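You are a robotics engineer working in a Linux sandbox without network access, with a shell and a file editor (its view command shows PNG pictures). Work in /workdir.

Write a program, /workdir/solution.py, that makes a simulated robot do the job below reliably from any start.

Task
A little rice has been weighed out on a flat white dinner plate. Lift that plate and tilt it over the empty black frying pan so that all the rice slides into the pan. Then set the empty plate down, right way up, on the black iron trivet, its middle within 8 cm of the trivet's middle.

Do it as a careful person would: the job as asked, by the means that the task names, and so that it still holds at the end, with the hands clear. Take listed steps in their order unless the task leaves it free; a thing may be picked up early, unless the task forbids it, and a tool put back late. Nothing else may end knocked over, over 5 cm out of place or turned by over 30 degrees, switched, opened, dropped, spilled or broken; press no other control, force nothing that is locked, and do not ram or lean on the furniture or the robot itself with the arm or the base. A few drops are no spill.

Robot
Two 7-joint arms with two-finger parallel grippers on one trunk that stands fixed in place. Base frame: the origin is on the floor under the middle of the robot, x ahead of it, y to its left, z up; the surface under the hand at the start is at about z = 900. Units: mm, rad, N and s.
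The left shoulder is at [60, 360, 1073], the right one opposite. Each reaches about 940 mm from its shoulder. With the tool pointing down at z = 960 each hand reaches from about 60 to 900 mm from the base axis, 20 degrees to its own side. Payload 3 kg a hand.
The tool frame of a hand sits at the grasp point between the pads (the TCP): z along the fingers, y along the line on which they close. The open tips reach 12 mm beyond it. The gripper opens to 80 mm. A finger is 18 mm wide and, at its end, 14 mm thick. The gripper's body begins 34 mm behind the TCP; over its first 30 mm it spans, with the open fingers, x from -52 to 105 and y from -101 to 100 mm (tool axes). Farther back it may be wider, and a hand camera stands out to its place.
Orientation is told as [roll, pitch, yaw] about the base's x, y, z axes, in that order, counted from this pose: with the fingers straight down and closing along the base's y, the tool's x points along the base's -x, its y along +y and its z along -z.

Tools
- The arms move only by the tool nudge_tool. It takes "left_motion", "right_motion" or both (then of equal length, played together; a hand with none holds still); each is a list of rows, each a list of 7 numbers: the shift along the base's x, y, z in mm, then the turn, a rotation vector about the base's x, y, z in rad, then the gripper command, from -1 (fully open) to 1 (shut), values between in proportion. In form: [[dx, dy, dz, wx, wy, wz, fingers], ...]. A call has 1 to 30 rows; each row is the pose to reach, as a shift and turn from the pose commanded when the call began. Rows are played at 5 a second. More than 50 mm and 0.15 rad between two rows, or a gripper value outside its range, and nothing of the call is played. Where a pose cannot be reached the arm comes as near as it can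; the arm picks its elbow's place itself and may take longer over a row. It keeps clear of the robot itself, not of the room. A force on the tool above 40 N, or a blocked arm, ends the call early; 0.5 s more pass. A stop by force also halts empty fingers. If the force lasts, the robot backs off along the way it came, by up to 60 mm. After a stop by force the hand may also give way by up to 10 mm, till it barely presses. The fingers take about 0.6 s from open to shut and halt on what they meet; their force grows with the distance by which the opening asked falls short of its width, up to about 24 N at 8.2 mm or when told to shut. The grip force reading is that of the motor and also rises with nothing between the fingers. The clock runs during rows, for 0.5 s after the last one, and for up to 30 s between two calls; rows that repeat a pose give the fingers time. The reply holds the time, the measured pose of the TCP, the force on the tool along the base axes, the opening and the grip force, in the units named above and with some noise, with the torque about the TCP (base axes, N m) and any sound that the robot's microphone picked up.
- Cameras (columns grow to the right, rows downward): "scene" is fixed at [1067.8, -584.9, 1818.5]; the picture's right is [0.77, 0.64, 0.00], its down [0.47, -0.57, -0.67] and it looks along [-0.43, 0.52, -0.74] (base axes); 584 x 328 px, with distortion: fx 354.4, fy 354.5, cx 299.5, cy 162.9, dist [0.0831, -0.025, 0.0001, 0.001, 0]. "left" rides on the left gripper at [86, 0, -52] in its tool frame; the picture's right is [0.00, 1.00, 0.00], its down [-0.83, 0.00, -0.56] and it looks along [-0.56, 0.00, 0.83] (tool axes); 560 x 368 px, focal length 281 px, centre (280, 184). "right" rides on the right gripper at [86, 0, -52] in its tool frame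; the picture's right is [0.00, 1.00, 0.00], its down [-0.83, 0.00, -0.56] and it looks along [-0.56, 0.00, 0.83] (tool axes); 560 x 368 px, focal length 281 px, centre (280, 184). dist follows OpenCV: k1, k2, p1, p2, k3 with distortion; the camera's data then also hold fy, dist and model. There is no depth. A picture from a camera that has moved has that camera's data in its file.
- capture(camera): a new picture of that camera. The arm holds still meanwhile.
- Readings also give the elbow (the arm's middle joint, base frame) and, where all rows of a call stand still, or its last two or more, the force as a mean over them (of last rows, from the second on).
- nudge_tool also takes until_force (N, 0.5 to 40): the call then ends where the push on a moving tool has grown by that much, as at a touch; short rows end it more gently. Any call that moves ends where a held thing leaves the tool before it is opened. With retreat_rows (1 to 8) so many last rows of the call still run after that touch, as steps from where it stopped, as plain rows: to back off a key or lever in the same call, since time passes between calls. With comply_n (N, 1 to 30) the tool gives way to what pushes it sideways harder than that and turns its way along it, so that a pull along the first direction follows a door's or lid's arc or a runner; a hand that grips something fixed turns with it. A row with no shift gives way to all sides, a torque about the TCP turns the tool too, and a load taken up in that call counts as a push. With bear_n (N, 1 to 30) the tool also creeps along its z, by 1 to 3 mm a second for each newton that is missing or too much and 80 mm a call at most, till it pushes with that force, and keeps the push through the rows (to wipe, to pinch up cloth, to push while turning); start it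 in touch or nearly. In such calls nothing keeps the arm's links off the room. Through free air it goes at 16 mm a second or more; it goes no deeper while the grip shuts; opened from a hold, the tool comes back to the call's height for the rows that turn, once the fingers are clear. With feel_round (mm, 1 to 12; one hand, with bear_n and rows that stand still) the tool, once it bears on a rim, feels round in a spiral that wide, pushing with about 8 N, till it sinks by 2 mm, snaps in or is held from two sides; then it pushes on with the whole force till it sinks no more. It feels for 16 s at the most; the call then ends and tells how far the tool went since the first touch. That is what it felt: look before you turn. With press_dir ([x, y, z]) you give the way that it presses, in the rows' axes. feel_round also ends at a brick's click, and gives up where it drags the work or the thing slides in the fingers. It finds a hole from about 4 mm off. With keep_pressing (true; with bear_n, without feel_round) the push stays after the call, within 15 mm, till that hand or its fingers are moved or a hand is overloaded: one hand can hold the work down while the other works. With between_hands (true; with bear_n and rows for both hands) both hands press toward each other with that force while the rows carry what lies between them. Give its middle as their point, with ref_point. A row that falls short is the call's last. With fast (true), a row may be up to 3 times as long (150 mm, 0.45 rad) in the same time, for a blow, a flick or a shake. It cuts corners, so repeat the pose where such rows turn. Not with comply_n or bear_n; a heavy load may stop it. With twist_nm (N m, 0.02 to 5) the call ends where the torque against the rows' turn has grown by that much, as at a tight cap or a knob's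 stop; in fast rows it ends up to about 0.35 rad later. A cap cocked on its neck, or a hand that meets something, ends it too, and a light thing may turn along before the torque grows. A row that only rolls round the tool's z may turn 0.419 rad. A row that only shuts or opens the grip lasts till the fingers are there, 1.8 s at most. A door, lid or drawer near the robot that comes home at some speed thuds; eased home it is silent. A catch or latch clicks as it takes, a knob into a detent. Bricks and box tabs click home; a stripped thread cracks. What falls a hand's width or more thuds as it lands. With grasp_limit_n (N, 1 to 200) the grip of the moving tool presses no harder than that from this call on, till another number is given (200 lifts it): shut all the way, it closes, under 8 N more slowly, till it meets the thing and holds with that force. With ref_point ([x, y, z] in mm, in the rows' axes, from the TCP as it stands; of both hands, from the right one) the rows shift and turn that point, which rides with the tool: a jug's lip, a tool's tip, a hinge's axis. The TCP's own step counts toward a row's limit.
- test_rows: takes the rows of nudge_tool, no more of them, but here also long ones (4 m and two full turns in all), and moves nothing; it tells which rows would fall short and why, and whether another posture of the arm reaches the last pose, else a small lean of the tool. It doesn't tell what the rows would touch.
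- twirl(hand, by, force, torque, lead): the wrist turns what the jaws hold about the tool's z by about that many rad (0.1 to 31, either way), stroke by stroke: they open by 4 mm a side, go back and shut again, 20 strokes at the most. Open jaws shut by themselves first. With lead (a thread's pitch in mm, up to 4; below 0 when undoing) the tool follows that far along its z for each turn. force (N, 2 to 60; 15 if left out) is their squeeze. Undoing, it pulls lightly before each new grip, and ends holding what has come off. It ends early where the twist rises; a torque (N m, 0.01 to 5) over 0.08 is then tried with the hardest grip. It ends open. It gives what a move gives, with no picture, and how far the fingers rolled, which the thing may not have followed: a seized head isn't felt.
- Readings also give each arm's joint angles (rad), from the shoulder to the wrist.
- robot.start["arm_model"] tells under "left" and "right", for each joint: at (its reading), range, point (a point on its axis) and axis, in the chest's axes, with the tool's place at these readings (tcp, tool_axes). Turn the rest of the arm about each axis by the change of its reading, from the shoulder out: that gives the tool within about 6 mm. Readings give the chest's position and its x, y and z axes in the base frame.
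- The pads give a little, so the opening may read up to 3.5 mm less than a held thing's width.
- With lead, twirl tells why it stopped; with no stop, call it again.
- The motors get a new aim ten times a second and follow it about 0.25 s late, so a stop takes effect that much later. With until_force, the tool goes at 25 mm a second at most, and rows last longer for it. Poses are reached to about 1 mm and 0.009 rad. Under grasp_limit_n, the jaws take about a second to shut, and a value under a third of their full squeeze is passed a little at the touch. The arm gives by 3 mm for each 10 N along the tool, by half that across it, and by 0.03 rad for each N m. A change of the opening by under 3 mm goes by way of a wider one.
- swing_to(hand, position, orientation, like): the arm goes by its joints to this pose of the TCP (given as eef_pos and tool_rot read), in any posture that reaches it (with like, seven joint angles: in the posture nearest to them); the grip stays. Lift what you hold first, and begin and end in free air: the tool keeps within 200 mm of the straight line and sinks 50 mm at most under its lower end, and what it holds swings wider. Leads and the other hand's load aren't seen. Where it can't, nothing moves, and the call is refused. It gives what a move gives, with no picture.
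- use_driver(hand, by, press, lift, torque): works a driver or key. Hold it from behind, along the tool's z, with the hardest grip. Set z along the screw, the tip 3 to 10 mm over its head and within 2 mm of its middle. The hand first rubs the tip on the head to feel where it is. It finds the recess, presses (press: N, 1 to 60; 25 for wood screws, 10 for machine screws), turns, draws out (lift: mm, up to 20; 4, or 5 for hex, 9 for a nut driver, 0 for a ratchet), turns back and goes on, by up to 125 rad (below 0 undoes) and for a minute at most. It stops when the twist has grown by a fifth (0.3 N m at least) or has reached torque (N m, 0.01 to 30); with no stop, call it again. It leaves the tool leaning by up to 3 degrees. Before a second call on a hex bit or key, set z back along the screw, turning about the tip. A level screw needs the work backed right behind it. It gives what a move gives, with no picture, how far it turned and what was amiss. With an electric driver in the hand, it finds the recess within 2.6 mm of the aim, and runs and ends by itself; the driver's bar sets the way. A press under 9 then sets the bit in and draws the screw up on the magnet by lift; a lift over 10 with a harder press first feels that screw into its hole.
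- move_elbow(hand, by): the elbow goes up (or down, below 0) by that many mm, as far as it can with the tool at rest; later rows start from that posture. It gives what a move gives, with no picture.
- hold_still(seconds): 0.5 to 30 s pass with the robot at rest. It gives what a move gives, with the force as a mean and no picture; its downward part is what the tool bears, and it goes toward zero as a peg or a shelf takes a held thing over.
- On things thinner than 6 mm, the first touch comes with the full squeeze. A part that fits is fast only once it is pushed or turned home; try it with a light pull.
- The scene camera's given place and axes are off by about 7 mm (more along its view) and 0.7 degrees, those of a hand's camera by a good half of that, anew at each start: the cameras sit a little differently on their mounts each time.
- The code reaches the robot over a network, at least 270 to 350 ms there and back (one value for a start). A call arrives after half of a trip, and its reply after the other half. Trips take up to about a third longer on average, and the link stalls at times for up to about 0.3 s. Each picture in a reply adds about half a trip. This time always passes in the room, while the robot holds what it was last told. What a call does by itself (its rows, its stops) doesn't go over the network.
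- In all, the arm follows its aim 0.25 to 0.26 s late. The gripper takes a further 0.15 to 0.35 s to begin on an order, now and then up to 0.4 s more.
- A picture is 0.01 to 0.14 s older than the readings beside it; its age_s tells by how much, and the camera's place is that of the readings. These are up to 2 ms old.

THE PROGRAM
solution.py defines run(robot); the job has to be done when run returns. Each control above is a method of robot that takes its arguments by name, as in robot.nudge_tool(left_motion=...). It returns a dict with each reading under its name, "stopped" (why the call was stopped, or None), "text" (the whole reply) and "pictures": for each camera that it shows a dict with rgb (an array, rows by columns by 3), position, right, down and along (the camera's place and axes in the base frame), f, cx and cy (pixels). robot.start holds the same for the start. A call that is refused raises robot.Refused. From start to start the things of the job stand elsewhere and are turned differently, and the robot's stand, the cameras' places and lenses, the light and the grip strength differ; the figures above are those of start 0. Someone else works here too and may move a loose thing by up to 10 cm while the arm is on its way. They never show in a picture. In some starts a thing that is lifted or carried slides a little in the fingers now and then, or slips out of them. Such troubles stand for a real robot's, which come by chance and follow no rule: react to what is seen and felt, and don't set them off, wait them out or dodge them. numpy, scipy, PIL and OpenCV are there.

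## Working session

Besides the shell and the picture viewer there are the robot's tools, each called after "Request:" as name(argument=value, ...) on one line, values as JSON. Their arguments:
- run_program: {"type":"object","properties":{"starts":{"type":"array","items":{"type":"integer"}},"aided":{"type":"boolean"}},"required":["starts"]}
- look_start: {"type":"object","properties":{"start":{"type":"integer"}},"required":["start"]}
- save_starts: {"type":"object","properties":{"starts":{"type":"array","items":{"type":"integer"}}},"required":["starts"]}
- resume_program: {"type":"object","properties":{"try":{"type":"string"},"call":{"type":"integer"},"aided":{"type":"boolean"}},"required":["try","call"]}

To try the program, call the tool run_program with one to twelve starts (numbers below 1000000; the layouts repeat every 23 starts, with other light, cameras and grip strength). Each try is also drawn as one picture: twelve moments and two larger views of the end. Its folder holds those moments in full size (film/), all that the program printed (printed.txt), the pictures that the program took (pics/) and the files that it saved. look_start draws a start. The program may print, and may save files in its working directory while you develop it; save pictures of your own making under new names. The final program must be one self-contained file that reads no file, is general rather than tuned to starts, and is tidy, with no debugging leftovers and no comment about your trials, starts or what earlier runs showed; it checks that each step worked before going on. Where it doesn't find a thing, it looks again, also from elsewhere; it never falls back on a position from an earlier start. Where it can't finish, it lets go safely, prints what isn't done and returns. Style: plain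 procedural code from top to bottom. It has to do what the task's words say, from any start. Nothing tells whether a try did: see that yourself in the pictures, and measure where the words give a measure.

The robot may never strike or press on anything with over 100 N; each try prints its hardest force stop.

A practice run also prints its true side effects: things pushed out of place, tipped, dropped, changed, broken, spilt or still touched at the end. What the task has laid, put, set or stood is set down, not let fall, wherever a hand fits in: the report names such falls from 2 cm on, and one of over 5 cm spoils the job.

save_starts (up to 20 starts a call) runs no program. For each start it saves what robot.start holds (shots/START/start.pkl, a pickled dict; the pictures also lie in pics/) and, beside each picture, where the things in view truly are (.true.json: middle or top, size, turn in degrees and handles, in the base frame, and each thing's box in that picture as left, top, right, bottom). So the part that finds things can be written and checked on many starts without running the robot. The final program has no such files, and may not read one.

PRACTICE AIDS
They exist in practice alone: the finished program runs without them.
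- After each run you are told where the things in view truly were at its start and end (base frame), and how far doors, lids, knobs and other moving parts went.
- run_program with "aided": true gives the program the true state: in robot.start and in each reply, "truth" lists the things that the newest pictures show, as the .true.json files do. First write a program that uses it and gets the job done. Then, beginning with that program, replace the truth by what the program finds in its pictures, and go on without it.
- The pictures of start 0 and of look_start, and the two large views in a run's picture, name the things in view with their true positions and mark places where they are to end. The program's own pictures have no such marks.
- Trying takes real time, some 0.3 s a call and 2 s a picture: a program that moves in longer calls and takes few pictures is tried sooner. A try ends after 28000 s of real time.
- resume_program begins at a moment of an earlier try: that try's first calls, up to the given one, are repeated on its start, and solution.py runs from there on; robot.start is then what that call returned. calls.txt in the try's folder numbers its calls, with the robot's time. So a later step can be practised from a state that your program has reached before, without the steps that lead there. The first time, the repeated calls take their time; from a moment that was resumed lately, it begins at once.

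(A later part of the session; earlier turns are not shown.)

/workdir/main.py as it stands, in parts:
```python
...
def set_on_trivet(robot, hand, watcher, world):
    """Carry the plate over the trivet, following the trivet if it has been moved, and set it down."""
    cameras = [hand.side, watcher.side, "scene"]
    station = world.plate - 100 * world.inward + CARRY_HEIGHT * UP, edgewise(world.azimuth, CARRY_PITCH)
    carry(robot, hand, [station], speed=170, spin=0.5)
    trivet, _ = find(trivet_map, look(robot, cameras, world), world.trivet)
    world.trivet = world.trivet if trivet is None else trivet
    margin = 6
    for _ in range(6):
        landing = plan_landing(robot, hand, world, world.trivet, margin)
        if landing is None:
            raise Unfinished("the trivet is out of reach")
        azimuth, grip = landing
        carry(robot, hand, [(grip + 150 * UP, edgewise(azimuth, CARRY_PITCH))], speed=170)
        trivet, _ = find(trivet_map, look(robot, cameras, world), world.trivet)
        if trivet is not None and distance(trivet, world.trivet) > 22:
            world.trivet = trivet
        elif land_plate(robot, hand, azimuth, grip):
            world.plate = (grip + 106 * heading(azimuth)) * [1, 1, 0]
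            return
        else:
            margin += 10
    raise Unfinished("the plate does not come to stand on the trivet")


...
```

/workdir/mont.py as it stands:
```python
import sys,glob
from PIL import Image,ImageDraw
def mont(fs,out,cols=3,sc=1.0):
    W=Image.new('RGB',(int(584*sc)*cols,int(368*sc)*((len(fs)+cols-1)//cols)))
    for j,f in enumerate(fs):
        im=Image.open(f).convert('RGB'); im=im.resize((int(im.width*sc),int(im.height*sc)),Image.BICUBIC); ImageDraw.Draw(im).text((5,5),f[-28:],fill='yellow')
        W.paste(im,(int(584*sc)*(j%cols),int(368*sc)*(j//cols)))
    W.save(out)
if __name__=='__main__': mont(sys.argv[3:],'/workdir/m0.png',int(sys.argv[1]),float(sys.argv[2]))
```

View /workdir/runs/014_start13/film.png

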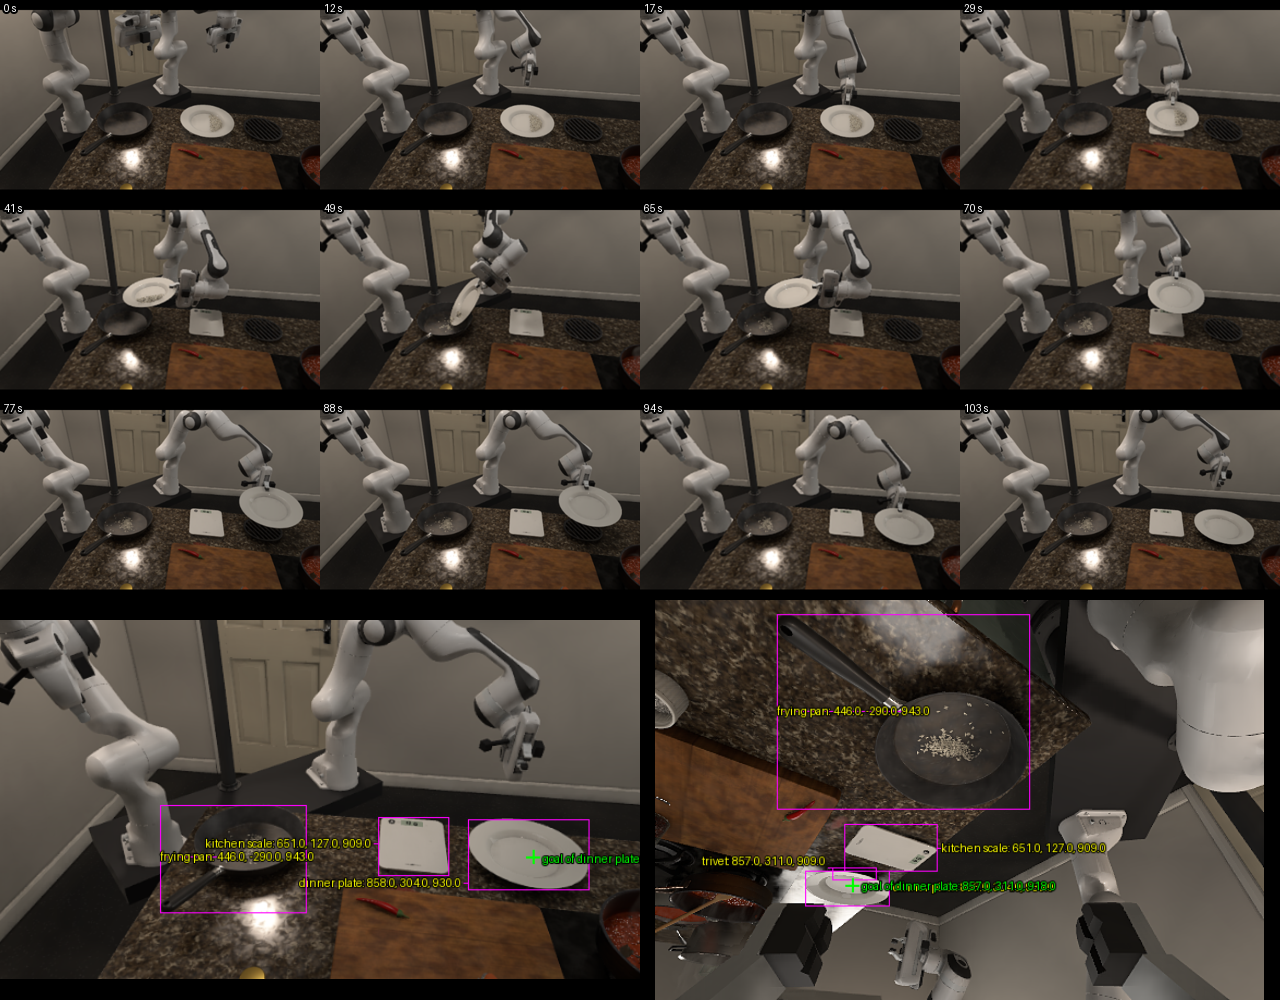

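```bash
cd /workdir && sed -i 's/^    margin = 6$/    margin = 12/' main.py && cat main.py spy.py > solution.py
```

```text
(no output)
```

Request:
run_program(starts=[15,16,17,18,19,20,21,22,28,30], aided=true)

```text
start 15: the program ran to its end; ended at 93 s after 43 calls; force stops 0; side effects: none; picture: runs/015_start15/film.png
truly, at the start (base frame, mm): dinner plate middle [663.0, 115.0, 930.0], turned -135.0 degrees; frying pan middle [365.0, -182.0, 943.0], turned -127.0 degrees; trivet top [894.0, 328.0, 918.0], turned -19.0 degrees; chilli middle [785.0, -106.0, 939.0], turned 25.0 degrees; kitchen scale middle [651.0, 127.0, 909.0], turned -135.0 degrees
truly, at the end (base frame, mm): dinner plate middle [878.0, 337.0, 930.0], turned -135.0 degrees; frying pan middle [365.0, -182.0, 943.0], turned -127.0 degrees; trivet top [894.0, 328.0, 918.0], turned -19.0 degrees; trivet middle [894.0, 328.0, 909.0], turned -19.0 degrees; kitchen scale middle [651.0, 127.0, 909.0], turned -135.0 degrees
truly, parts that move: kitchen scale tare button slides from 0 (shut) to 2 (open) mm: -0 at the start, -0 to -0 on the way, -0 at the end; left crockery cupboard door turns from 0 (shut) to 108 (open) degrees: 0 at the start, 0 to 0 on the way, 0 at the end
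pour 104; rice False; Done: the rice is poured and the plate stands on the trivet.

start 16: the program ran to its end; ended at 41 s after 20 calls; force stops 0; side effects: dinner plate was dropped, not set down; picture: runs/015_start16/film.png
truly, at the start (base frame, mm): dinner plate middle [734.0, 115.0, 930.0], turned -135.0 degrees; frying pan middle [614.0, -246.0, 943.0], turned -45.0 degrees; trivet top [973.0, 331.0, 918.0], turned 55.0 degrees
truly, at the end (base frame, mm): dinner plate middle [723.0, 166.0, 930.0], turned -136.0 degrees; frying pan middle [614.0, -246.0, 943.0], turned -45.0 degrees; trivet top [973.0, 331.0, 918.0], turned 55.0 degrees; kitchen scale tare button middle [622.0, 149.0, 919.0], slid to -0.0 (shut 0.0, open 2.0); kitchen scale middle [721.0, 127.0, 909.0], turned -135.0 degrees; trivet middle [973.0, 331.0, 909.0], turned 55.0 degrees
truly, parts that move: kitchen scale tare button slides from 0 (shut) to 2 (open) mm: -0 at the start, -0 to -0 on the way, -0 at the end; left crockery cupboard door turns from 0 (shut) to 108 (open) degrees: 0 at the start, 0 to 0 on the way, 0 at the end
Not done: pouring the rice into the pan and setting the plate on the trivet, because the plate slipped out of the fingers.

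start 17: the program ran to its end; ended at 43 s after 20 calls; force stops 0; side effects: none; picture: runs/015_start17/film.png
truly, at the start (base frame, mm): dinner plate middle [699.0, 79.0, 930.0], turned -135.0 degrees; frying pan middle [578.0, -281.0, 943.0], turned -45.0 degrees; trivet top [924.0, 275.0, 918.0], turned -30.0 degrees; chilli middle [820.0, -141.0, 939.0], turned 25.0 degrees; kitchen scale middle [686.0, 92.0, 909.0], turned -135.0 degrees; kitchen scale tare button middle [586.0, 114.0, 919.0], slid to -0.0 (shut 0.0, open 2.0)
truly, at the end (base frame, mm): dinner plate middle [694.0, 124.0, 930.0], turned -134.0 degrees; frying pan middle [578.0, -281.0, 943.0], turned -45.0 degrees; trivet top [924.0, 275.0, 918.0], turned -30.0 degrees; kitchen scale tare button middle [586.0, 114.0, 919.0], slid to -0.0 (shut 0.0, open 2.0); kitchen scale middle [686.0, 92.0, 909.0], turned -135.0 degrees; trivet middle [924.0, 275.0, 909.0], turned -30.0 degrees
truly, parts that move: kitchen scale tare button slides from 0 (shut) to 2 (open) mm: -0 at the start, -0 to -0 on the way, -0 at the end; left crockery cupboard door turns from 0 (shut) to 108 (open) degrees: 0 at the start, 0 to 0 on the way, 0 at the end
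Not done: pouring the rice into the pan and setting the plate on the trivet, because the plate slipped out of the fingers.

start 18: the program ran to its end; ended at 100 s after 53 calls; force stops 0; side effects: none; picture: runs/015_start18/film.png
truly, at the start (base frame, mm): dinner plate middle [699.0, 79.0, 930.0], turned -135.0 degrees; frying pan middle [404.0, -229.0, 943.0], turned -139.0 degrees; trivet top [910.0, 272.0, 918.0], turned 56.0 degrees; chilli middle [820.0, -141.0, 939.0], turned 25.0 degrees; kitchen scale middle [686.0, 92.0, 909.0], turned -135.0 degrees
truly, at the end (base frame, mm): dinner plate middle [889.0, 290.0, 930.0], turned -135.0 degrees; frying pan middle [404.0, -229.0, 943.0], turned -139.0 degrees; trivet top [910.0, 272.0, 918.0], turned 56.0 degrees; trivet middle [910.0, 272.0, 909.0], turned 56.0 degrees; kitchen scale middle [686.0, 92.0, 909.0], turned -135.0 degrees
truly, parts that move: kitchen scale tare button slides from 0 (shut) to 2 (open) mm: -0 at the start, -0 to -0 on the way, -0 at the end; left crockery cupboard door turns from 0 (shut) to 108 (open) degrees: 0 at the start, 0 to 0 on the way, 0 at the end
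pour 104; pour 104; rice False; Done: the rice is poured and the plate stands on the trivet.

start 19: the program ran to its end; ended at 37 s after 32 calls; force stops 0; side effects: none; picture: runs/015_start19/film.png
truly, at the start (base frame, mm): dinner plate middle [663.0, 115.0, 930.0], turned -135.0 degrees; frying pan middle [543.0, -246.0, 943.0], turned -45.0 degrees; trivet top [858.0, 366.0, 918.0], turned 97.0 degrees; kitchen scale tare button middle [551.0, 149.0, 919.0], slid to -0.0 (shut 0.0, open 2.0); chilli middle [785.0, -106.0, 939.0], turned 25.0 degrees; kitchen scale middle [651.0, 127.0, 909.0], turned -135.0 degrees
truly, at the end (base frame, mm): dinner plate middle [663.0, 115.0, 930.0], turned -135.0 degrees; frying pan middle [543.0, -246.0, 943.0], turned -45.0 degrees; trivet top [858.0, 366.0, 918.0], turned 97.0 degrees; kitchen scale tare button middle [551.0, 149.0, 919.0], slid to -0.0 (shut 0.0, open 2.0); kitchen scale middle [651.0, 127.0, 909.0], turned -135.0 degrees; trivet middle [858.0, 366.0, 909.0], turned 97.0 degrees
truly, parts that move: kitchen scale tare button slides from 0 (shut) to 2 (open) mm: -0 at the start, -0 to -0 on the way, -0 at the end
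Not done: pouring the rice into the pan and setting the plate on the trivet, because the plate is not seen standing on the scale.

start 20: the program ran to its end; ended at 111 s after 56 calls; force stops 0; side effects: none; picture: runs/015_start20/film.png
truly, at the start (base frame, mm): dinner plate middle [699.0, 79.0, 930.0], turned -135.0 degrees; frying pan middle [522.0, -348.0, 943.0], turned -43.0 degrees; trivet top [866.0, 301.0, 918.0], turned -59.0 degrees; kitchen scale middle [686.0, 92.0, 909.0], turned -135.0 degrees; trivet middle [866.0, 301.0, 909.0], turned -59.0 degrees
truly, at the end (base frame, mm): dinner plate middle [858.0, 301.0, 930.0], turned -141.0 degrees; frying pan middle [522.0, -348.0, 943.0], turned -43.0 degrees; trivet top [866.0, 301.0, 918.0], turned -59.0 degrees; trivet middle [866.0, 301.0, 909.0], turned -59.0 degrees; kitchen scale middle [686.0, 92.0, 909.0], turned -135.0 degrees
truly, parts that move: kitchen scale tare button slides from 0 (shut) to 2 (open) mm: -0 at the start, -0 to -0 on the way, -0 at the end; left crockery cupboard door turns from 0 (shut) to 108 (open) degrees: 0 at the start, 0 to 0 on the way, 0 at the end
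pour 96; rice False; Done: the rice is poured and the plate stands on the trivet.

start 21: the program ran to its end; ended at 82 s after 36 calls; force stops 0; side effects: dinner plate was dropped, not set down; something was spilt; picture: runs/015_start21/film.png
truly, at the start (base frame, mm): dinner plate middle [734.0, 115.0, 930.0], turned -135.0 degrees; frying pan middle [543.0, -247.0, 943.0], turned -31.0 degrees; trivet top [984.0, 356.0, 918.0], turned 159.0 degrees; kitchen scale middle [721.0, 127.0, 909.0], turned -135.0 degrees
truly, at the end (base frame, mm): dinner plate middle [475.0, -183.0, 937.0], turned 159.0 degrees; frying pan middle [542.0, -247.0, 943.0], turned -31.0 degrees; trivet top [984.0, 356.0, 918.0], turned 159.0 degrees; kitchen scale tare button middle [622.0, 149.0, 919.0], slid to -0.0 (shut 0.0, open 2.0)
truly, parts that move: kitchen scale tare button slides from 0 (shut) to 2 (open) mm: -0 at the start, -0 to -0 on the way, -0 at the end; left crockery cupboard door turns from 0 (shut) to 108 (open) degrees: 0 at the start, 0 to 0 on the way, 0 at the end
pour 104; Not done: pouring the rice into the pan and setting the plate on the trivet, because the plate slipped out of the fingers.

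start 22: the program ran to its end; ended at 31 s after 32 calls; force stops 0; side effects: none; picture: runs/015_start22/film.png
truly, at the start (base frame, mm): dinner plate middle [734.0, 115.0, 930.0], turned -135.0 degrees; frying pan middle [566.0, -234.0, 943.0], turned -57.0 degrees; trivet top [955.0, 349.0, 918.0], turned 99.0 degrees; kitchen scale middle [721.0, 127.0, 909.0], turned -135.0 degrees
truly, at the end (base frame, mm): dinner plate middle [734.0, 115.0, 930.0], turned -135.0 degrees; frying pan middle [566.0, -234.0, 943.0], turned -57.0 degrees; trivet top [955.0, 349.0, 918.0], turned 99.0 degrees; kitchen scale tare button middle [622.0, 149.0, 919.0], slid to -0.0 (shut 0.0, open 2.0); kitchen scale middle [721.0, 127.0, 909.0], turned -135.0 degrees; trivet middle [955.0, 349.0, 909.0], turned 99.0 degrees
truly, parts that move: kitchen scale tare button slides from 0 (shut) to 2 (open) mm: -0 at the start, -0 to -0 on the way, -0 at the end
Not done: pouring the rice into the pan and setting the plate on the trivet, because the plate is not seen standing on the scale.

start 28: the program ran to its end; ended at 81 s after 43 calls; force stops 0; side effects: dinner plate was dropped, not set down; something was spilt; picture: runs/015_start28/film.png
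truly, at the start (base frame, mm): dinner plate middle [588.0, 150.0, 930.0], turned -90.0 degrees; frying pan middle [739.0, -327.0, 943.0], turned -6.0 degrees; trivet top [532.0, 426.0, 918.0], turned -102.0 degrees; kitchen scale middle [570.0, 150.0, 909.0], turned -90.0 degrees; trivet middle [532.0, 426.0, 909.0], turned -102.0 degrees
truly, at the end (base frame, mm): dinner plate middle [637.0, -286.0, 938.0], turned -139.0 degrees; frying pan middle [739.0, -327.0, 943.0], turned -6.0 degrees; trivet top [532.0, 426.0, 918.0], turned -102.0 degrees
truly, parts that move: left crockery cupboard door turns from 0 (shut) to 108 (open) degrees: 0 at the start, 0 to 0 on the way, 0 at the end; kitchen scale tare button slides from 0 (shut) to 2 (open) mm: -0 at the start, -0 to -0 on the way, -0 at the end
MOVED kitchen scale [10. -1.  0.]
pour 104; pour 104; Not done: pouring the rice into the pan and setting the plate on the trivet, because the plate slipped out of the fingers.

start 30: the program ran to its end; ended at 106 s after 64 calls; force stops 0; side effects: none; picture: runs/015_start30/film.png
truly, at the start (base frame, mm): dinner plate middle [699.0, 79.0, 930.0], turned -135.0 degrees; frying pan middle [390.0, -280.0, 943.0], turned 143.0 degrees; trivet top [896.0, 312.0, 918.0], turned 116.0 degrees; kitchen scale middle [686.0, 92.0, 909.0], turned -135.0 degrees
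truly, at the end (base frame, mm): dinner plate middle [898.0, 313.0, 930.0], turned -136.0 degrees; frying pan middle [390.0, -280.0, 943.0], turned 143.0 degrees; trivet top [896.0, 312.0, 918.0], turned 116.0 degrees; trivet middle [896.0, 312.0, 909.0], turned 116.0 degrees; kitchen scale middle [686.0, 92.0, 909.0], turned -135.0 degrees
truly, parts that move: kitchen scale tare button slides from 0 (shut) to 2 (open) mm: -0 at the start, -0 to -0 on the way, -0 at the end; left crockery cupboard door turns from 0 (shut) to 108 (open) degrees: 0 at the start, 0 to 0 on the way, 0 at the end
pour 90; pour 90; rice False; Done: the rice is poured and the plate stands on the trivet.
```

```bash
cd /workdir && for i in 16 17; do echo == $i; tail -n +17 runs/015_start$i/log.txt | cut -c1-220; done; for i in 19 22; do echo == $i; head -24 runs/015_start$i/log.txt | tail -n +12| cut -c1-220; done; for i in 21 28; do echo == $i; tail -n +17 runs/015_start$i/log.txt | cut -c1-220; done
```

```text
== 16
  7 approach_plate   t 16.2 [619. 229. 952.] pit  12 Fz  0.1 T 0.01 w16.3 f  0 | tilt  0 dist 163.2 side -3
      find plate_map ['008_right'] (array([737.6, 118.9]), '008_right') err[3.6 3.9]
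      find plate_map ['009_scene'] (array([734.6, 124.9]), '009_scene') err[0.6 9.9]
 10 take_plate       t 19.7 [649. 197. 942.] pit  12 Fz -0.2 T 0.04 w16.3 f  0 | tilt  0 dist 119.2 side -4
 11 take_plate       t 21.5 [649. 198. 942.] pit  12 Fz  0.5 T-0.03 w 2.0 f 30 | tilt  1 dist 120.0 side -3
 12 take_plate       t 23.9 [631. 257. 943.] pit  12 Fz -0.3 T 0.01 w 2.0 f 30 | tilt  1 dist 119.4 side -3
 13 take_plate       t 25.6 [631. 258. 942.] pit  12 Fz -0.6 T 0.01 w18.0 f  0 | tilt  0 dist 119.5 side -3
 14 take_plate       t 27.0 [633. 257. 935.] pit   3 Fz -0.7 T 0.04 w18.0 f  0 | tilt  0 dist 117.7 side -1
 15 take_plate       t 29.0 [645. 245. 933.] pit   3 Fz  0.9 T-0.00 w18.0 f  0 | tilt  0 dist 100.6 side -1
 16 take_plate       t 30.8 [644. 246. 932.] pit   4 Fz  0.2 T-0.46 w 7.6 f 31 | tilt  4 dist 101.0 side -2
 17 take_plate       t 33.6 [645. 245. 973.] pit  -3 Fz -4.9 T-0.59 w 7.6 f 30 | tilt 11 dist 100.8 side -2
 18 take_plate       t 36.4 [ 645.  244. 1101.] pit  -6 Fz -0.8 T-0.01 w 0.0 f 23 | tilt  0 dist 203.5 side -1 stopped in row 10 (left hand): the held thing left the tool; the commanded pose is now the measured one
 19 let_go           t 38.1 [ 645.  244. 1101.] pit  -6 Fz  0.0 T-0.02 w30.0 f  0 | tilt  0 dist 203.5 side -1
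 20 let_go           t 40.9 [ 609.  279. 1096.] pit  -6 Fz  0.1 T 0.04 w30.0 f  0 | tilt  0 dist 230.6 side -1
== 17
  7 approach_plate   t 17.5 [586. 190. 952.] pit  12 Fz  0.8 T-0.04 w15.9 f  0 | tilt  0 dist 160.0 side -3
      find plate_map ['008_right'] (array([699.4,  80.9]), '008_right') err[0.4 1.9]
      find plate_map ['009_scene'] (array([684.4,  89.9]), '009_scene') err[-14.6  10.9]
 10 take_plate       t 21.2 [616. 159. 942.] pit  12 Fz  0.4 T-0.01 w16.1 f  0 | tilt  0 dist 116.0 side -3
 11 take_plate       t 22.8 [616. 160. 942.] pit  12 Fz -0.6 T-0.04 w 2.4 f 25 | tilt  1 dist 116.1 side -2
 12 take_plate       t 25.5 [598. 222. 942.] pit  12 Fz  0.6 T-0.04 w 2.4 f 25 | tilt  1 dist 116.2 side -2
 13 take_plate       t 27.3 [598. 223. 943.] pit  12 Fz  0.4 T 0.01 w17.7 f  0 | tilt  0 dist 116.5 side -2
 14 take_plate       t 28.8 [600. 222. 936.] pit   3 Fz  0.3 T-0.02 w17.7 f  0 | tilt  0 dist 114.1 side -2
 15 take_plate       t 30.9 [611. 210. 933.] pit   3 Fz  0.6 T 0.03 w17.7 f  0 | tilt  0 dist  99.7 side -1
 16 take_plate       t 32.7 [612. 210. 932.] pit   4 Fz -0.2 T-0.55 w 8.5 f 25 | tilt  4 dist 100.3 side -1
 17 take_plate       t 35.6 [612. 210. 973.] pit  -3 Fz -6.4 T-0.69 w 9.3 f 25 | tilt  4 dist 106.7 side -1
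 18 take_plate       t 38.0 [ 610.  209. 1094.] pit  -6 Fz -0.9 T-0.01 w 0.0 f 20 | tilt  0 dist 203.0 side  1 stopped in row 8 (left hand): the held thing left the tool; the commanded pose is now the measured one
 19 let_go           t 39.9 [ 610.  210. 1094.] pit  -6 Fz  0.9 T 0.01 w29.9 f  0 | tilt  0 dist 202.7 side  1
 20 let_go           t 42.7 [ 576.  246. 1089.] pit  -6 Fz -1.2 T-0.00 w29.9 f  0 | tilt  0 dist 232.2 side  2
== 19
      find plate_map ['003_right'] (array([672., 123.]), '003_right') err[9. 8.]
      find plate_map ['004_scene'] (array([654., 105.]), '004_scene') err[ -9. -10.]
  5 approach_plate   t 15.1 [ 525.  250. 1080.] pit  12 Fz  0.3 T-0.01 w80.0 f  0 | tilt  0 dist 244.4 side -3
      find plate_map ['006_left'] (array([678., 111.]), '006_left') err[15. -4.]
      standing None 
      find plate_map ['007_right', '008_scene'] (array([672., 123.]), '007_right') err[9. 8.]
      find plate_map ['009_right'] (array([672., 123.]), '009_right') err[9. 8.]
      find plate_map ['010_scene'] (array([654., 105.]), '010_scene') err[ -9. -10.]
 11 approach_plate   t 19.9 [ 531.  265. 1080.] pit  12 Fz -1.0 T 0.01 w80.0 f  0 | tilt  0 dist 249.7 side 13
      find plate_map ['012_left'] (array([678., 114.]), '012_left') err[15. -1.]
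      standing None 
      find plate_map ['013_right', '014_scene'] (array([672., 123.]), '013_right') err[9. 8.]
      find plate_map ['015_right'] (array([672., 123.]), '015_right') err[9. 8.]
== 22
      find plate_map ['003_right'] (array([726., 114.]), '003_right') err[-8. -1.]
      find plate_map ['004_scene'] (array([729., 111.]), '004_scene') err[-5. -4.]
  5 approach_plate   t 14.2 [ 590.  255. 1080.] pit  12 Fz  0.2 T-0.01 w80.0 f  0 | tilt  0 dist 250.7 side -6
      find plate_map ['006_left'] None 
      standing None 
      find plate_map ['007_right', '008_scene'] (array([729., 111.]), '008_scene') err[-5. -4.]
      find plate_map ['009_right'] (array([726., 114.]), '009_right') err[-8. -1.]
      find plate_map ['010_scene'] (array([729., 111.]), '010_scene') err[-5. -4.]
 11 approach_plate   t 18.0 [ 590.  255. 1080.] pit  12 Fz  1.1 T-0.02 w80.0 f  0 | tilt  0 dist 250.7 side -6
      find plate_map ['012_left'] None 
      standing None 
      find plate_map ['013_right', '014_scene'] (array([729., 111.]), '014_scene') err[-5. -4.]
      find plate_map ['015_right'] (array([726., 114.]), '015_right') err[-8. -1.]
== 21
  7 approach_plate   t 17.6 [620. 224. 952.] pit  12 Fz  0.4 T 0.01 w16.5 f  0 | tilt  0 dist 159.5 side -4
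      find plate_map ['008_right'] (array([734.6, 116. ]), '008_right') err[0.6 1. ]
      find plate_map ['009_scene'] (array([734.6, 116. ]), '009_scene') err[0.6 1. ]
 10 take_plate       t 21.1 [651. 193. 942.] pit  12 Fz  0.4 T 0.01 w16.3 f  0 | tilt  0 dist 114.8 side -3
 11 take_plate       t 23.0 [651. 193. 942.] pit  12 Fz  0.3 T-0.04 w 2.4 f 26 | tilt  1 dist 114.8 side -3
 12 take_plate       t 25.4 [633. 253. 942.] pit  12 Fz  0.0 T-0.04 w 2.4 f 26 | tilt  1 dist 115.2 side -3
 13 take_plate       t 27.0 [633. 253. 942.] pit  12 Fz -0.1 T 0.02 w17.7 f  0 | tilt  0 dist 115.3 side -2
 14 take_plate       t 28.4 [634. 252. 936.] pit   3 Fz -0.1 T-0.01 w17.7 f  0 | tilt  0 dist 113.1 side -2
 15 take_plate       t 30.5 [646. 240. 933.] pit   3 Fz  0.6 T-0.04 w17.7 f  0 | tilt  0 dist  99.5 side -2
 16 take_plate       t 33.1 [647. 240. 932.] pit   4 Fz -0.1 T-0.57 w 8.3 f 26 | tilt  4 dist 100.4 side -2
 17 take_plate       t 35.9 [646. 241. 973.] pit  -3 Fz -6.0 T-0.66 w 9.3 f 26 | tilt  4 dist 107.2 side -2
 18 take_plate       t 38.7 [ 647.  240. 1101.] pit  -6 Fz -6.3 T-0.65 w 9.4 f 26 | tilt  2 dist 107.0 side -1
      POUR 104
 20 go_over_pan      t 43.8 [ 569.   21. 1101.] pit  -6 Fz -6.1 T-0.70 w 9.8 f 26 | tilt  3 dist 106.9 side -2
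      find pan_map ['021_right'] (array([ 462., -207.]), '021_right') err[-5.6 -5.3]
 22 pour_rice        t 48.5 [ 535.  -46. 1118.] pit  45 Fz -6.1 T-0.43 w 5.2 f 26 | tilt 42 dist 107.9 side -2
 23 pour_rice        t 54.7 [ 458. -202. 1176.] pit 104 Fz -4.9 T 0.10 w 3.0 f 26 | tilt 91 dist 110.3 side -1
 24 pour_rice        t 57.1 [ 457. -203. 1175.] pit 104 Fz -6.2 T 0.05 w 3.0 f 26 | tilt 91 dist 112.5 side -1
 25 pour_rice        t 60.1 [ 475. -165. 1175.] pit  94 Fz -6.1 T 0.00 w 2.8 f 26 | tilt 83 dist 112.2 side -1
 27 renew_grip       t 62.7 [ 504. -126. 1171.] pit  84 Fz -6.1 T-0.09 w 3.1 f 26 | tilt 75 dist 112.6 side -1
 28 renew_grip       t 65.1 [ 504. -126. 1154.] pit  84 Fz -5.4 T-0.12 w 2.7 f 26 | tilt 75 dist 115.9 side -1 stopped in row 8 (left hand): the force on the tool changed by as much as was asked; the commanded pose now l
 29 renew_grip       t 67.1 [ 504. -126. 1154.] pit  84 Fz  0.2 T-0.02 w16.3 f  0 | tilt  6 dist 226.4 side  0
 30 renew_grip       t 68.7 [ 504. -126. 1154.] pit  97 Fz  0.1 T-0.00 w16.3 f  0 | tilt  6 dist 226.5 side -0
 31 renew_grip       t 71.3 [ 502. -128. 1128.] pit  97 Fz  0.4 T 0.04 w16.3 f  0 | tilt  6 dist 200.8 side -0
 32 renew_grip       t 72.8 [ 502. -129. 1128.] pit  84 Fz -0.1 T-0.00 w16.3 f  0 | tilt  6 dist 200.7 side -0
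 33 renew_grip       t 74.4 [ 502. -128. 1128.] pit  84 Fz  0.3 T-0.03 w 0.0 f 20 | tilt  6 dist 200.7 side -0
 34 renew_grip       t 76.6 [ 502. -128. 1171.] pit  84 Fz  0.2 T-0.00 w 0.0 f 20 | tilt  6 dist 242.1 side -1
 35 let_go           t 78.4 [ 502. -128. 1171.] pit  84 Fz -0.8 T-0.01 w30.0 f  0 | tilt  6 dist 242.2 side -1
 36 let_go           t 81.4 [ 504. -124. 1221.] pit  84 Fz  0.5 T-0.02 w30.0 f  0 | tilt  6 dist 292.0 side -0
== 28
  7 approach_plate   t 15.2 [427. 150. 952.] pit  12 Fz  0.0 T 0.02 w16.3 f  0 | tilt  0 dist 162.4 side -5
      find plate_map ['008_left'] (array([586.1, 148.7]), '008_left') err[-1.9 -1.3]
      find plate_map ['009_scene'] (array([622.1, 148.7]), '009_scene') err[34.1 -1.3]
 10 take_plate       t 18.8 [472. 149. 942.] pit  12 Fz  0.2 T 0.01 w16.3 f  0 | tilt  0 dist 116.6 side -6
 11 take_plate       t 20.6 [472. 149. 942.] pit  12 Fz -0.2 T-0.03 w 2.5 f 44 | tilt  1 dist 116.6 side -5
 12 take_plate       t 21.9 [465. 154. 942.] pit  12 Fz  0.3 T-0.01 w 2.5 f 44 | tilt  1 dist 116.9 side -5
 13 take_plate       t 23.7 [464. 154. 943.] pit  12 Fz  2.8 T 0.01 w17.8 f  0 | tilt  0 dist 117.2 side -5
 14 take_plate       t 25.1 [461. 155. 941.] pit   3 Fz 16.0 T-0.08 w16.5 f  0 | tilt  0 dist 120.4 side -5
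 15 take_plate       t 26.5 [464. 156. 942.] pit   3 Fz  4.3 T 0.00 w17.4 f  0 | tilt  0 dist 127.1 side -3 stopped in row 3 (right hand): the force on the tool changed by as much as was asked; the commanded pose now l
MOVED kitchen scale [10. -1.  0.]
 16 take_plate       t 29.1 [465. 155. 941.] pit   4 Fz  0.1 T-0.78 w 1.6 f 44 | tilt  3 dist 127.5 side -3
 17 take_plate       t 31.9 [465. 156. 982.] pit  -3 Fz -6.8 T-0.75 w 1.6 f 44 | tilt 11 dist 127.0 side -4
 18 take_plate       t 34.5 [ 464.  155. 1099.] pit  -6 Fz -6.7 T-0.82 w 1.6 f 44 | tilt 13 dist 127.1 side -4
      POUR 104
 20 go_over_pan      t 39.6 [ 515. -114. 1099.] pit  -6 Fz -6.5 T-0.83 w 1.6 f 44 | tilt 14 dist 127.0 side -3
      find pan_map ['021_left'] None 
      find pan_map ['022_right', '023_scene'] (array([ 639., -309.]), '023_scene') err[-12.5   8.8]
      POUR 104
 25 go_over_pan      t 43.4 [ 499. -106. 1099.] pit  -6 Fz -5.7 T-0.77 w 1.6 f 44 | tilt 14 dist 127.4 side -4
      find pan_map ['026_left'] None 
      find pan_map ['027_right', '028_scene'] (array([ 639., -309.]), '028_scene') err[-12.5   8.8]
 29 pour_rice        t 49.1 [ 540. -168. 1116.] pit  45 Fz -6.2 T-0.58 w 1.5 f 44 | tilt 37 dist 127.0 side -3
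 30 pour_rice        t 55.4 [ 635. -314. 1174.] pit 104 Fz -5.7 T 0.08 w 1.5 f 44 | tilt 92 dist 127.1 side -4
 31 pour_rice        t 57.8 [ 635. -314. 1173.] pit 104 Fz -5.4 T 0.13 w 1.4 f 44 | tilt 92 dist 128.2 side -3
 32 pour_rice        t 60.1 [ 612. -279. 1174.] pit  94 Fz -4.9 T-0.00 w 1.1 f 44 | tilt 83 dist 127.3 side -3
 34 renew_grip       t 62.6 [ 593. -235. 1170.] pit  84 Fz -6.5 T-0.14 w 1.3 f 44 | tilt 75 dist 127.6 side -3
 35 renew_grip       t 64.8 [ 593. -236. 1157.] pit  84 Fz -5.1 T-0.03 w 1.3 f 44 | tilt 74 dist 127.6 side -3 stopped in row 7 (right hand): the force on the tool changed by as much as was asked; the commanded pose now 
 36 renew_grip       t 66.4 [ 594. -236. 1157.] pit  84 Fz  0.7 T-0.00 w17.3 f  0 | tilt  4 dist 229.1 side -9
 37 renew_grip       t 67.8 [ 593. -236. 1158.] pit  97 Fz  0.4 T 0.01 w17.3 f  0 | tilt  4 dist 229.5 side -9
 38 renew_grip       t 70.6 [ 594. -239. 1127.] pit  97 Fz  0.4 T 0.03 w17.3 f  0 | tilt  4 dist 199.7 side-11
 39 renew_grip       t 72.0 [ 595. -239. 1128.] pit  84 Fz  0.4 T-0.03 w17.3 f  0 | tilt  4 dist 200.1 side -9
 40 renew_grip       t 73.7 [ 595. -238. 1128.] pit  84 Fz  0.6 T-0.00 w 0.1 f 31 | tilt  4 dist 200.2 side -9
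 41 renew_grip       t 75.9 [ 594. -238. 1171.] pit  84 Fz -0.4 T-0.01 w 0.1 f 32 | tilt  4 dist 241.5 side-10
 42 let_go           t 77.7 [ 594. -238. 1171.] pit  84 Fz -0.3 T-0.02 w30.1 f  0 | tilt  4 dist 241.5 side-10
 43 let_go           t 80.5 [ 591. -234. 1221.] pit  84 Fz  0.3 T-0.01 w30.1 f  0 | tilt  4 dist 291.3 side-10
```

```bash
cd /workdir && python3 mont.py 3 1.0 runs/015_start19/pics/006_left.png runs/015_start22/pics/006_left.png runs/015_start28/pics/006_right.png runs/015_start28/pics/003_left.png runs/015_start28/pics/021_left.png runs/015_start28/pics/022_right.png runs/015_start28/pics/023_scene.png runs/015_start30/pics/003_right.png runs/015_start16/film/11*.png; cat runs/015_start16/calls.txt | tail -5 | cut -c1-300; ls runs/015_start16/film
```

```text
16 30.8 s nudge_tool
17 33.6 s nudge_tool
18 36.4 s nudge_tool
19 38.1 s nudge_tool
20 40.9 s nudge_tool
00_0s.png
01_8s.png
02_8s.png
03_12s.png
04_17s.png
05_17s.png
06_24s.png
07_24s.png
08_29s.png
09_36s.png
10_36s.png
11_41s.pngTraceback (most recent call last):
  File "/workdir/mont.py", line 9, in <module>
    if __name__=='__main__': mont(sys.argv[3:],'/workdir/m0.png',int(sys.argv[1]),float(sys.argv[2]))
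                             ~~~~^^^^^^^^^^^^^^^^^^^^^^^^^^^^^^^^^^^^^^^^^^^^^^^^^^^^^^^^^^^^^^^^^^^^
  File "/workdir/mont.py", line 6, in mont
    im=Image.open(f).convert('RGB'); im=im.resize((int(im.width*sc),int(im.height*sc)),Image.BICUBIC); ImageDraw.Draw(im).text((5,5),f[-28:],fill='yellow')
       ~~~~~~~~~~^^^
    fp = builtins.open(filename, "rb")
FileNotFoundError: [Errno 2] No such file or directory: 'runs/015_start19/pics/006_left.png'
```

View /workdir/m0.png

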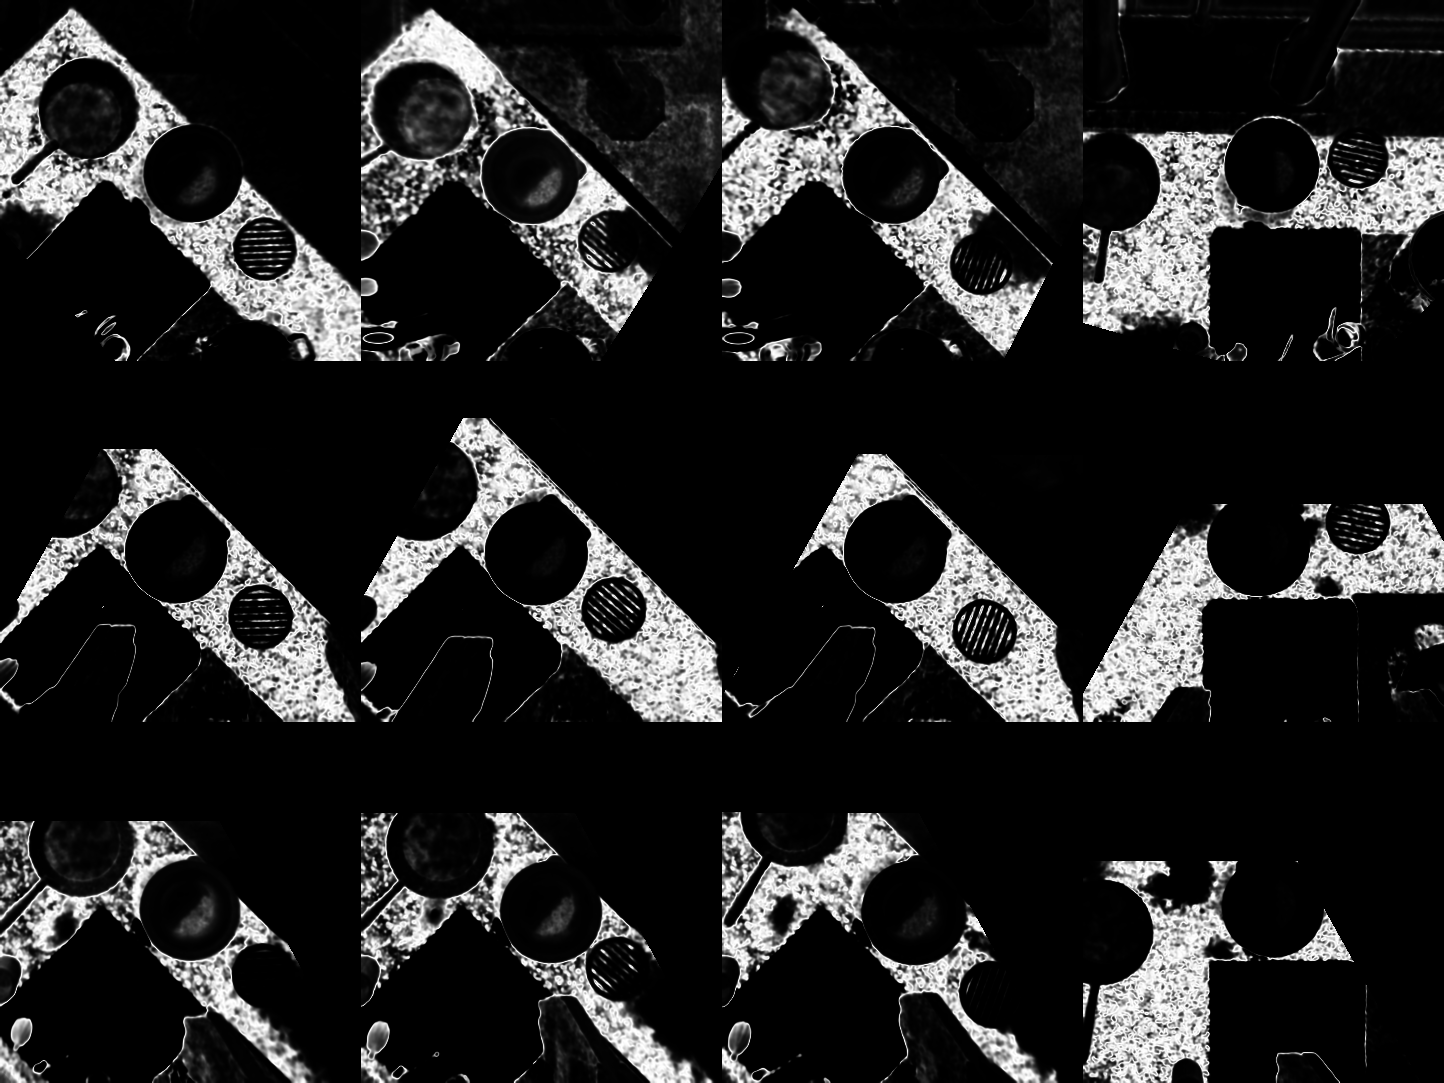

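```bash
cd /workdir && for i in 19 22 28 30 14; do ls runs/01?_start$i/pics | grep png | tr '\n' ' '; echo; done; head -8 runs/015_start19/calls.txt
```

```text
000_left.png 000_right.png 000_scene.png 004_right.png 005_scene.png 007_left.png 008_right.png 009_scene.png 010_right.png 011_scene.png 013_left.png 014_right.png 015_scene.png 016_right.png 017_scene.png 019_left.png 020_right.png 021_scene.png 022_right.png 023_scene.png 025_left.png 026_right.png 027_scene.png 028_right.png 029_scene.png 031_left.png 032_right.png 033_scene.png 
000_left.png 000_right.png 000_scene.png 004_right.png 005_scene.png 007_left.png 008_right.png 009_scene.png 010_right.png 011_scene.png 013_left.png 014_right.png 015_scene.png 016_right.png 017_scene.png 019_left.png 020_right.png 021_scene.png 022_right.png 023_scene.png 025_left.png 026_right.png 027_scene.png 028_right.png 029_scene.png 031_left.png 032_right.png 033_scene.png 
000_left.png 000_right.png 000_scene.png 004_left.png 005_scene.png 007_right.png 009_left.png 010_scene.png 026_left.png 027_right.png 028_scene.png 031_left.png 032_right.png 033_scene.png 
000_left.png 000_right.png 000_scene.png 004_right.png 005_scene.png 007_left.png 009_right.png 010_scene.png 015_right.png 016_scene.png 018_left.png 021_right.png 022_scene.png 042_right.png 049_right.png 058_right.png 060_left.png 061_right.png 063_scene.png 066_left.png 067_right.png 069_scene.png 078_left.png 
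000_left.png 000_right.png 000_scene.png 004_right.png 005_scene.png 007_left.png 009_right.png 010_scene.png 026_right.png 034_right.png 036_left.png 038_right.png 039_scene.png 042_left.png 043_right.png 045_scene.png 054_left.png 
1 8.4 s swing_to
2 12.3 s swing_to
3 12.7 s capture
4 13.3 s capture
5 15.1 s nudge_tool
6 15.4 s capture
7 16.1 s capture
8 16.7 s capture
```

```bash
cd /workdir && python3 mont.py 3 1.0 runs/015_start19/pics/007_left.png runs/015_start22/pics/007_left.png runs/015_start28/pics/007_right.png runs/015_start28/pics/004_left.png runs/015_start28/pics/026_left.png runs/015_start28/pics/027_right.png runs/015_start28/pics/028_scene.png runs/015_start30/pics/007_left.png runs/015_start16/film/11*.png; sed -n 8,32p runs/015_start30/log.txt | cut -c1-150
```

```text
  1 swing            t  7.1 [ 404. -591. 1343.] pit  90 Fz -0.3 T 0.03 w80.1 f  0 | tilt  0 dist 840.7 side-571
      joints [ 0.6 -0.6 -0.9  1.7 -0.2  1.9 -1.6]
  2 swing            t 11.0 [ 559.  215. 1080.] pit  12 Fz  0.4 T-0.01 w80.0 f  0 | tilt  0 dist 246.3 side -0
      joints [ 0.1 -0.3  0.   2.6  2.2  0.8 -0.9]
      find plate_map ['003_right'] (array([711.,  87.]), '003_right') err[12.  8.]
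      find plate_map ['004_scene'] (array([693., 111.]), '004_scene') err[-6. 32.]
  5 approach_plate   t 13.3 [ 559.  215. 1080.] pit  12 Fz -0.4 T-0.04 w80.0 f  0 | tilt  0 dist 246.0 side -0
      find plate_map ['006_left'] (array([699.,  78.]), '006_left') err[ 0. -1.]
      standing [692.   76.9   0. ] err[-7.  -2.1]
  7 approach_plate   t 16.0 [579. 188. 952.] pit  12 Fz -0.3 T-0.02 w16.7 f  0 | tilt  0 dist 163.3 side -7
      find plate_map ['008_right'] (array([710. ,  88.9]), '008_right') err[11.   9.9]
      find plate_map ['009_scene'] (array([695. , 109.9]), '009_scene') err[-4.  30.9]
 10 take_plate       t 19.8 [608. 159. 943.] pit  12 Fz  0.0 T-0.04 w16.7 f  0 | tilt  0 dist 121.6 side -6 stopped in row 9 (left hand): the force on
 11 take_plate       t 22.1 [609. 159. 943.] pit  12 Fz  0.0 T 0.01 w17.8 f  0 | tilt  0 dist 121.6 side -6
 12 take_plate       t 24.3 [569. 197. 944.] pit  12 Fz  0.0 T-0.01 w17.8 f  0 | tilt  0 dist 176.1 side -7
      find plate_map ['013_right'] (array([689. ,  76.9]), '013_right') err[-10.   -2.1]
      find plate_map ['014_scene'] (array([692. ,  76.9]), '014_scene') err[-7.  -2.1]
 15 approach_plate   t 27.5 [ 550.  217. 1080.] pit  12 Fz  0.0 T-0.01 w17.8 f  0 | tilt  0 dist 252.6 side -5
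      find plate_map ['016_left'] (array([698. ,  76.9]), '016_left') err[-1.  -2.1]
      standing [691.9  77.3   0. ] err[-7.1 -1.7]
 17 approach_plate   t 30.2 [579. 186. 951.] pit  12 Fz -0.7 T-0.01 w15.8 f  0 | tilt  0 dist 161.9 side -7
      find plate_map ['018_right'] (array([688.9,  77.3]), '018_right') err[-10.1  -1.7]
      find plate_map ['019_scene'] (array([691.9,  77.3]), '019_scene') err[-7.1 -1.7]
 20 take_plate       t 33.7 [610. 156. 943.] pit  12 Fz -0.4 T-0.01 w15.8 f  0 | tilt  0 dist 118.5 side -6
 21 take_plate       t 35.5 [610. 157. 942.] pit  12 Fz  0.3 T-0.03 w 2.3 f 46 | tilt  1 dist 118.7 side -6
```

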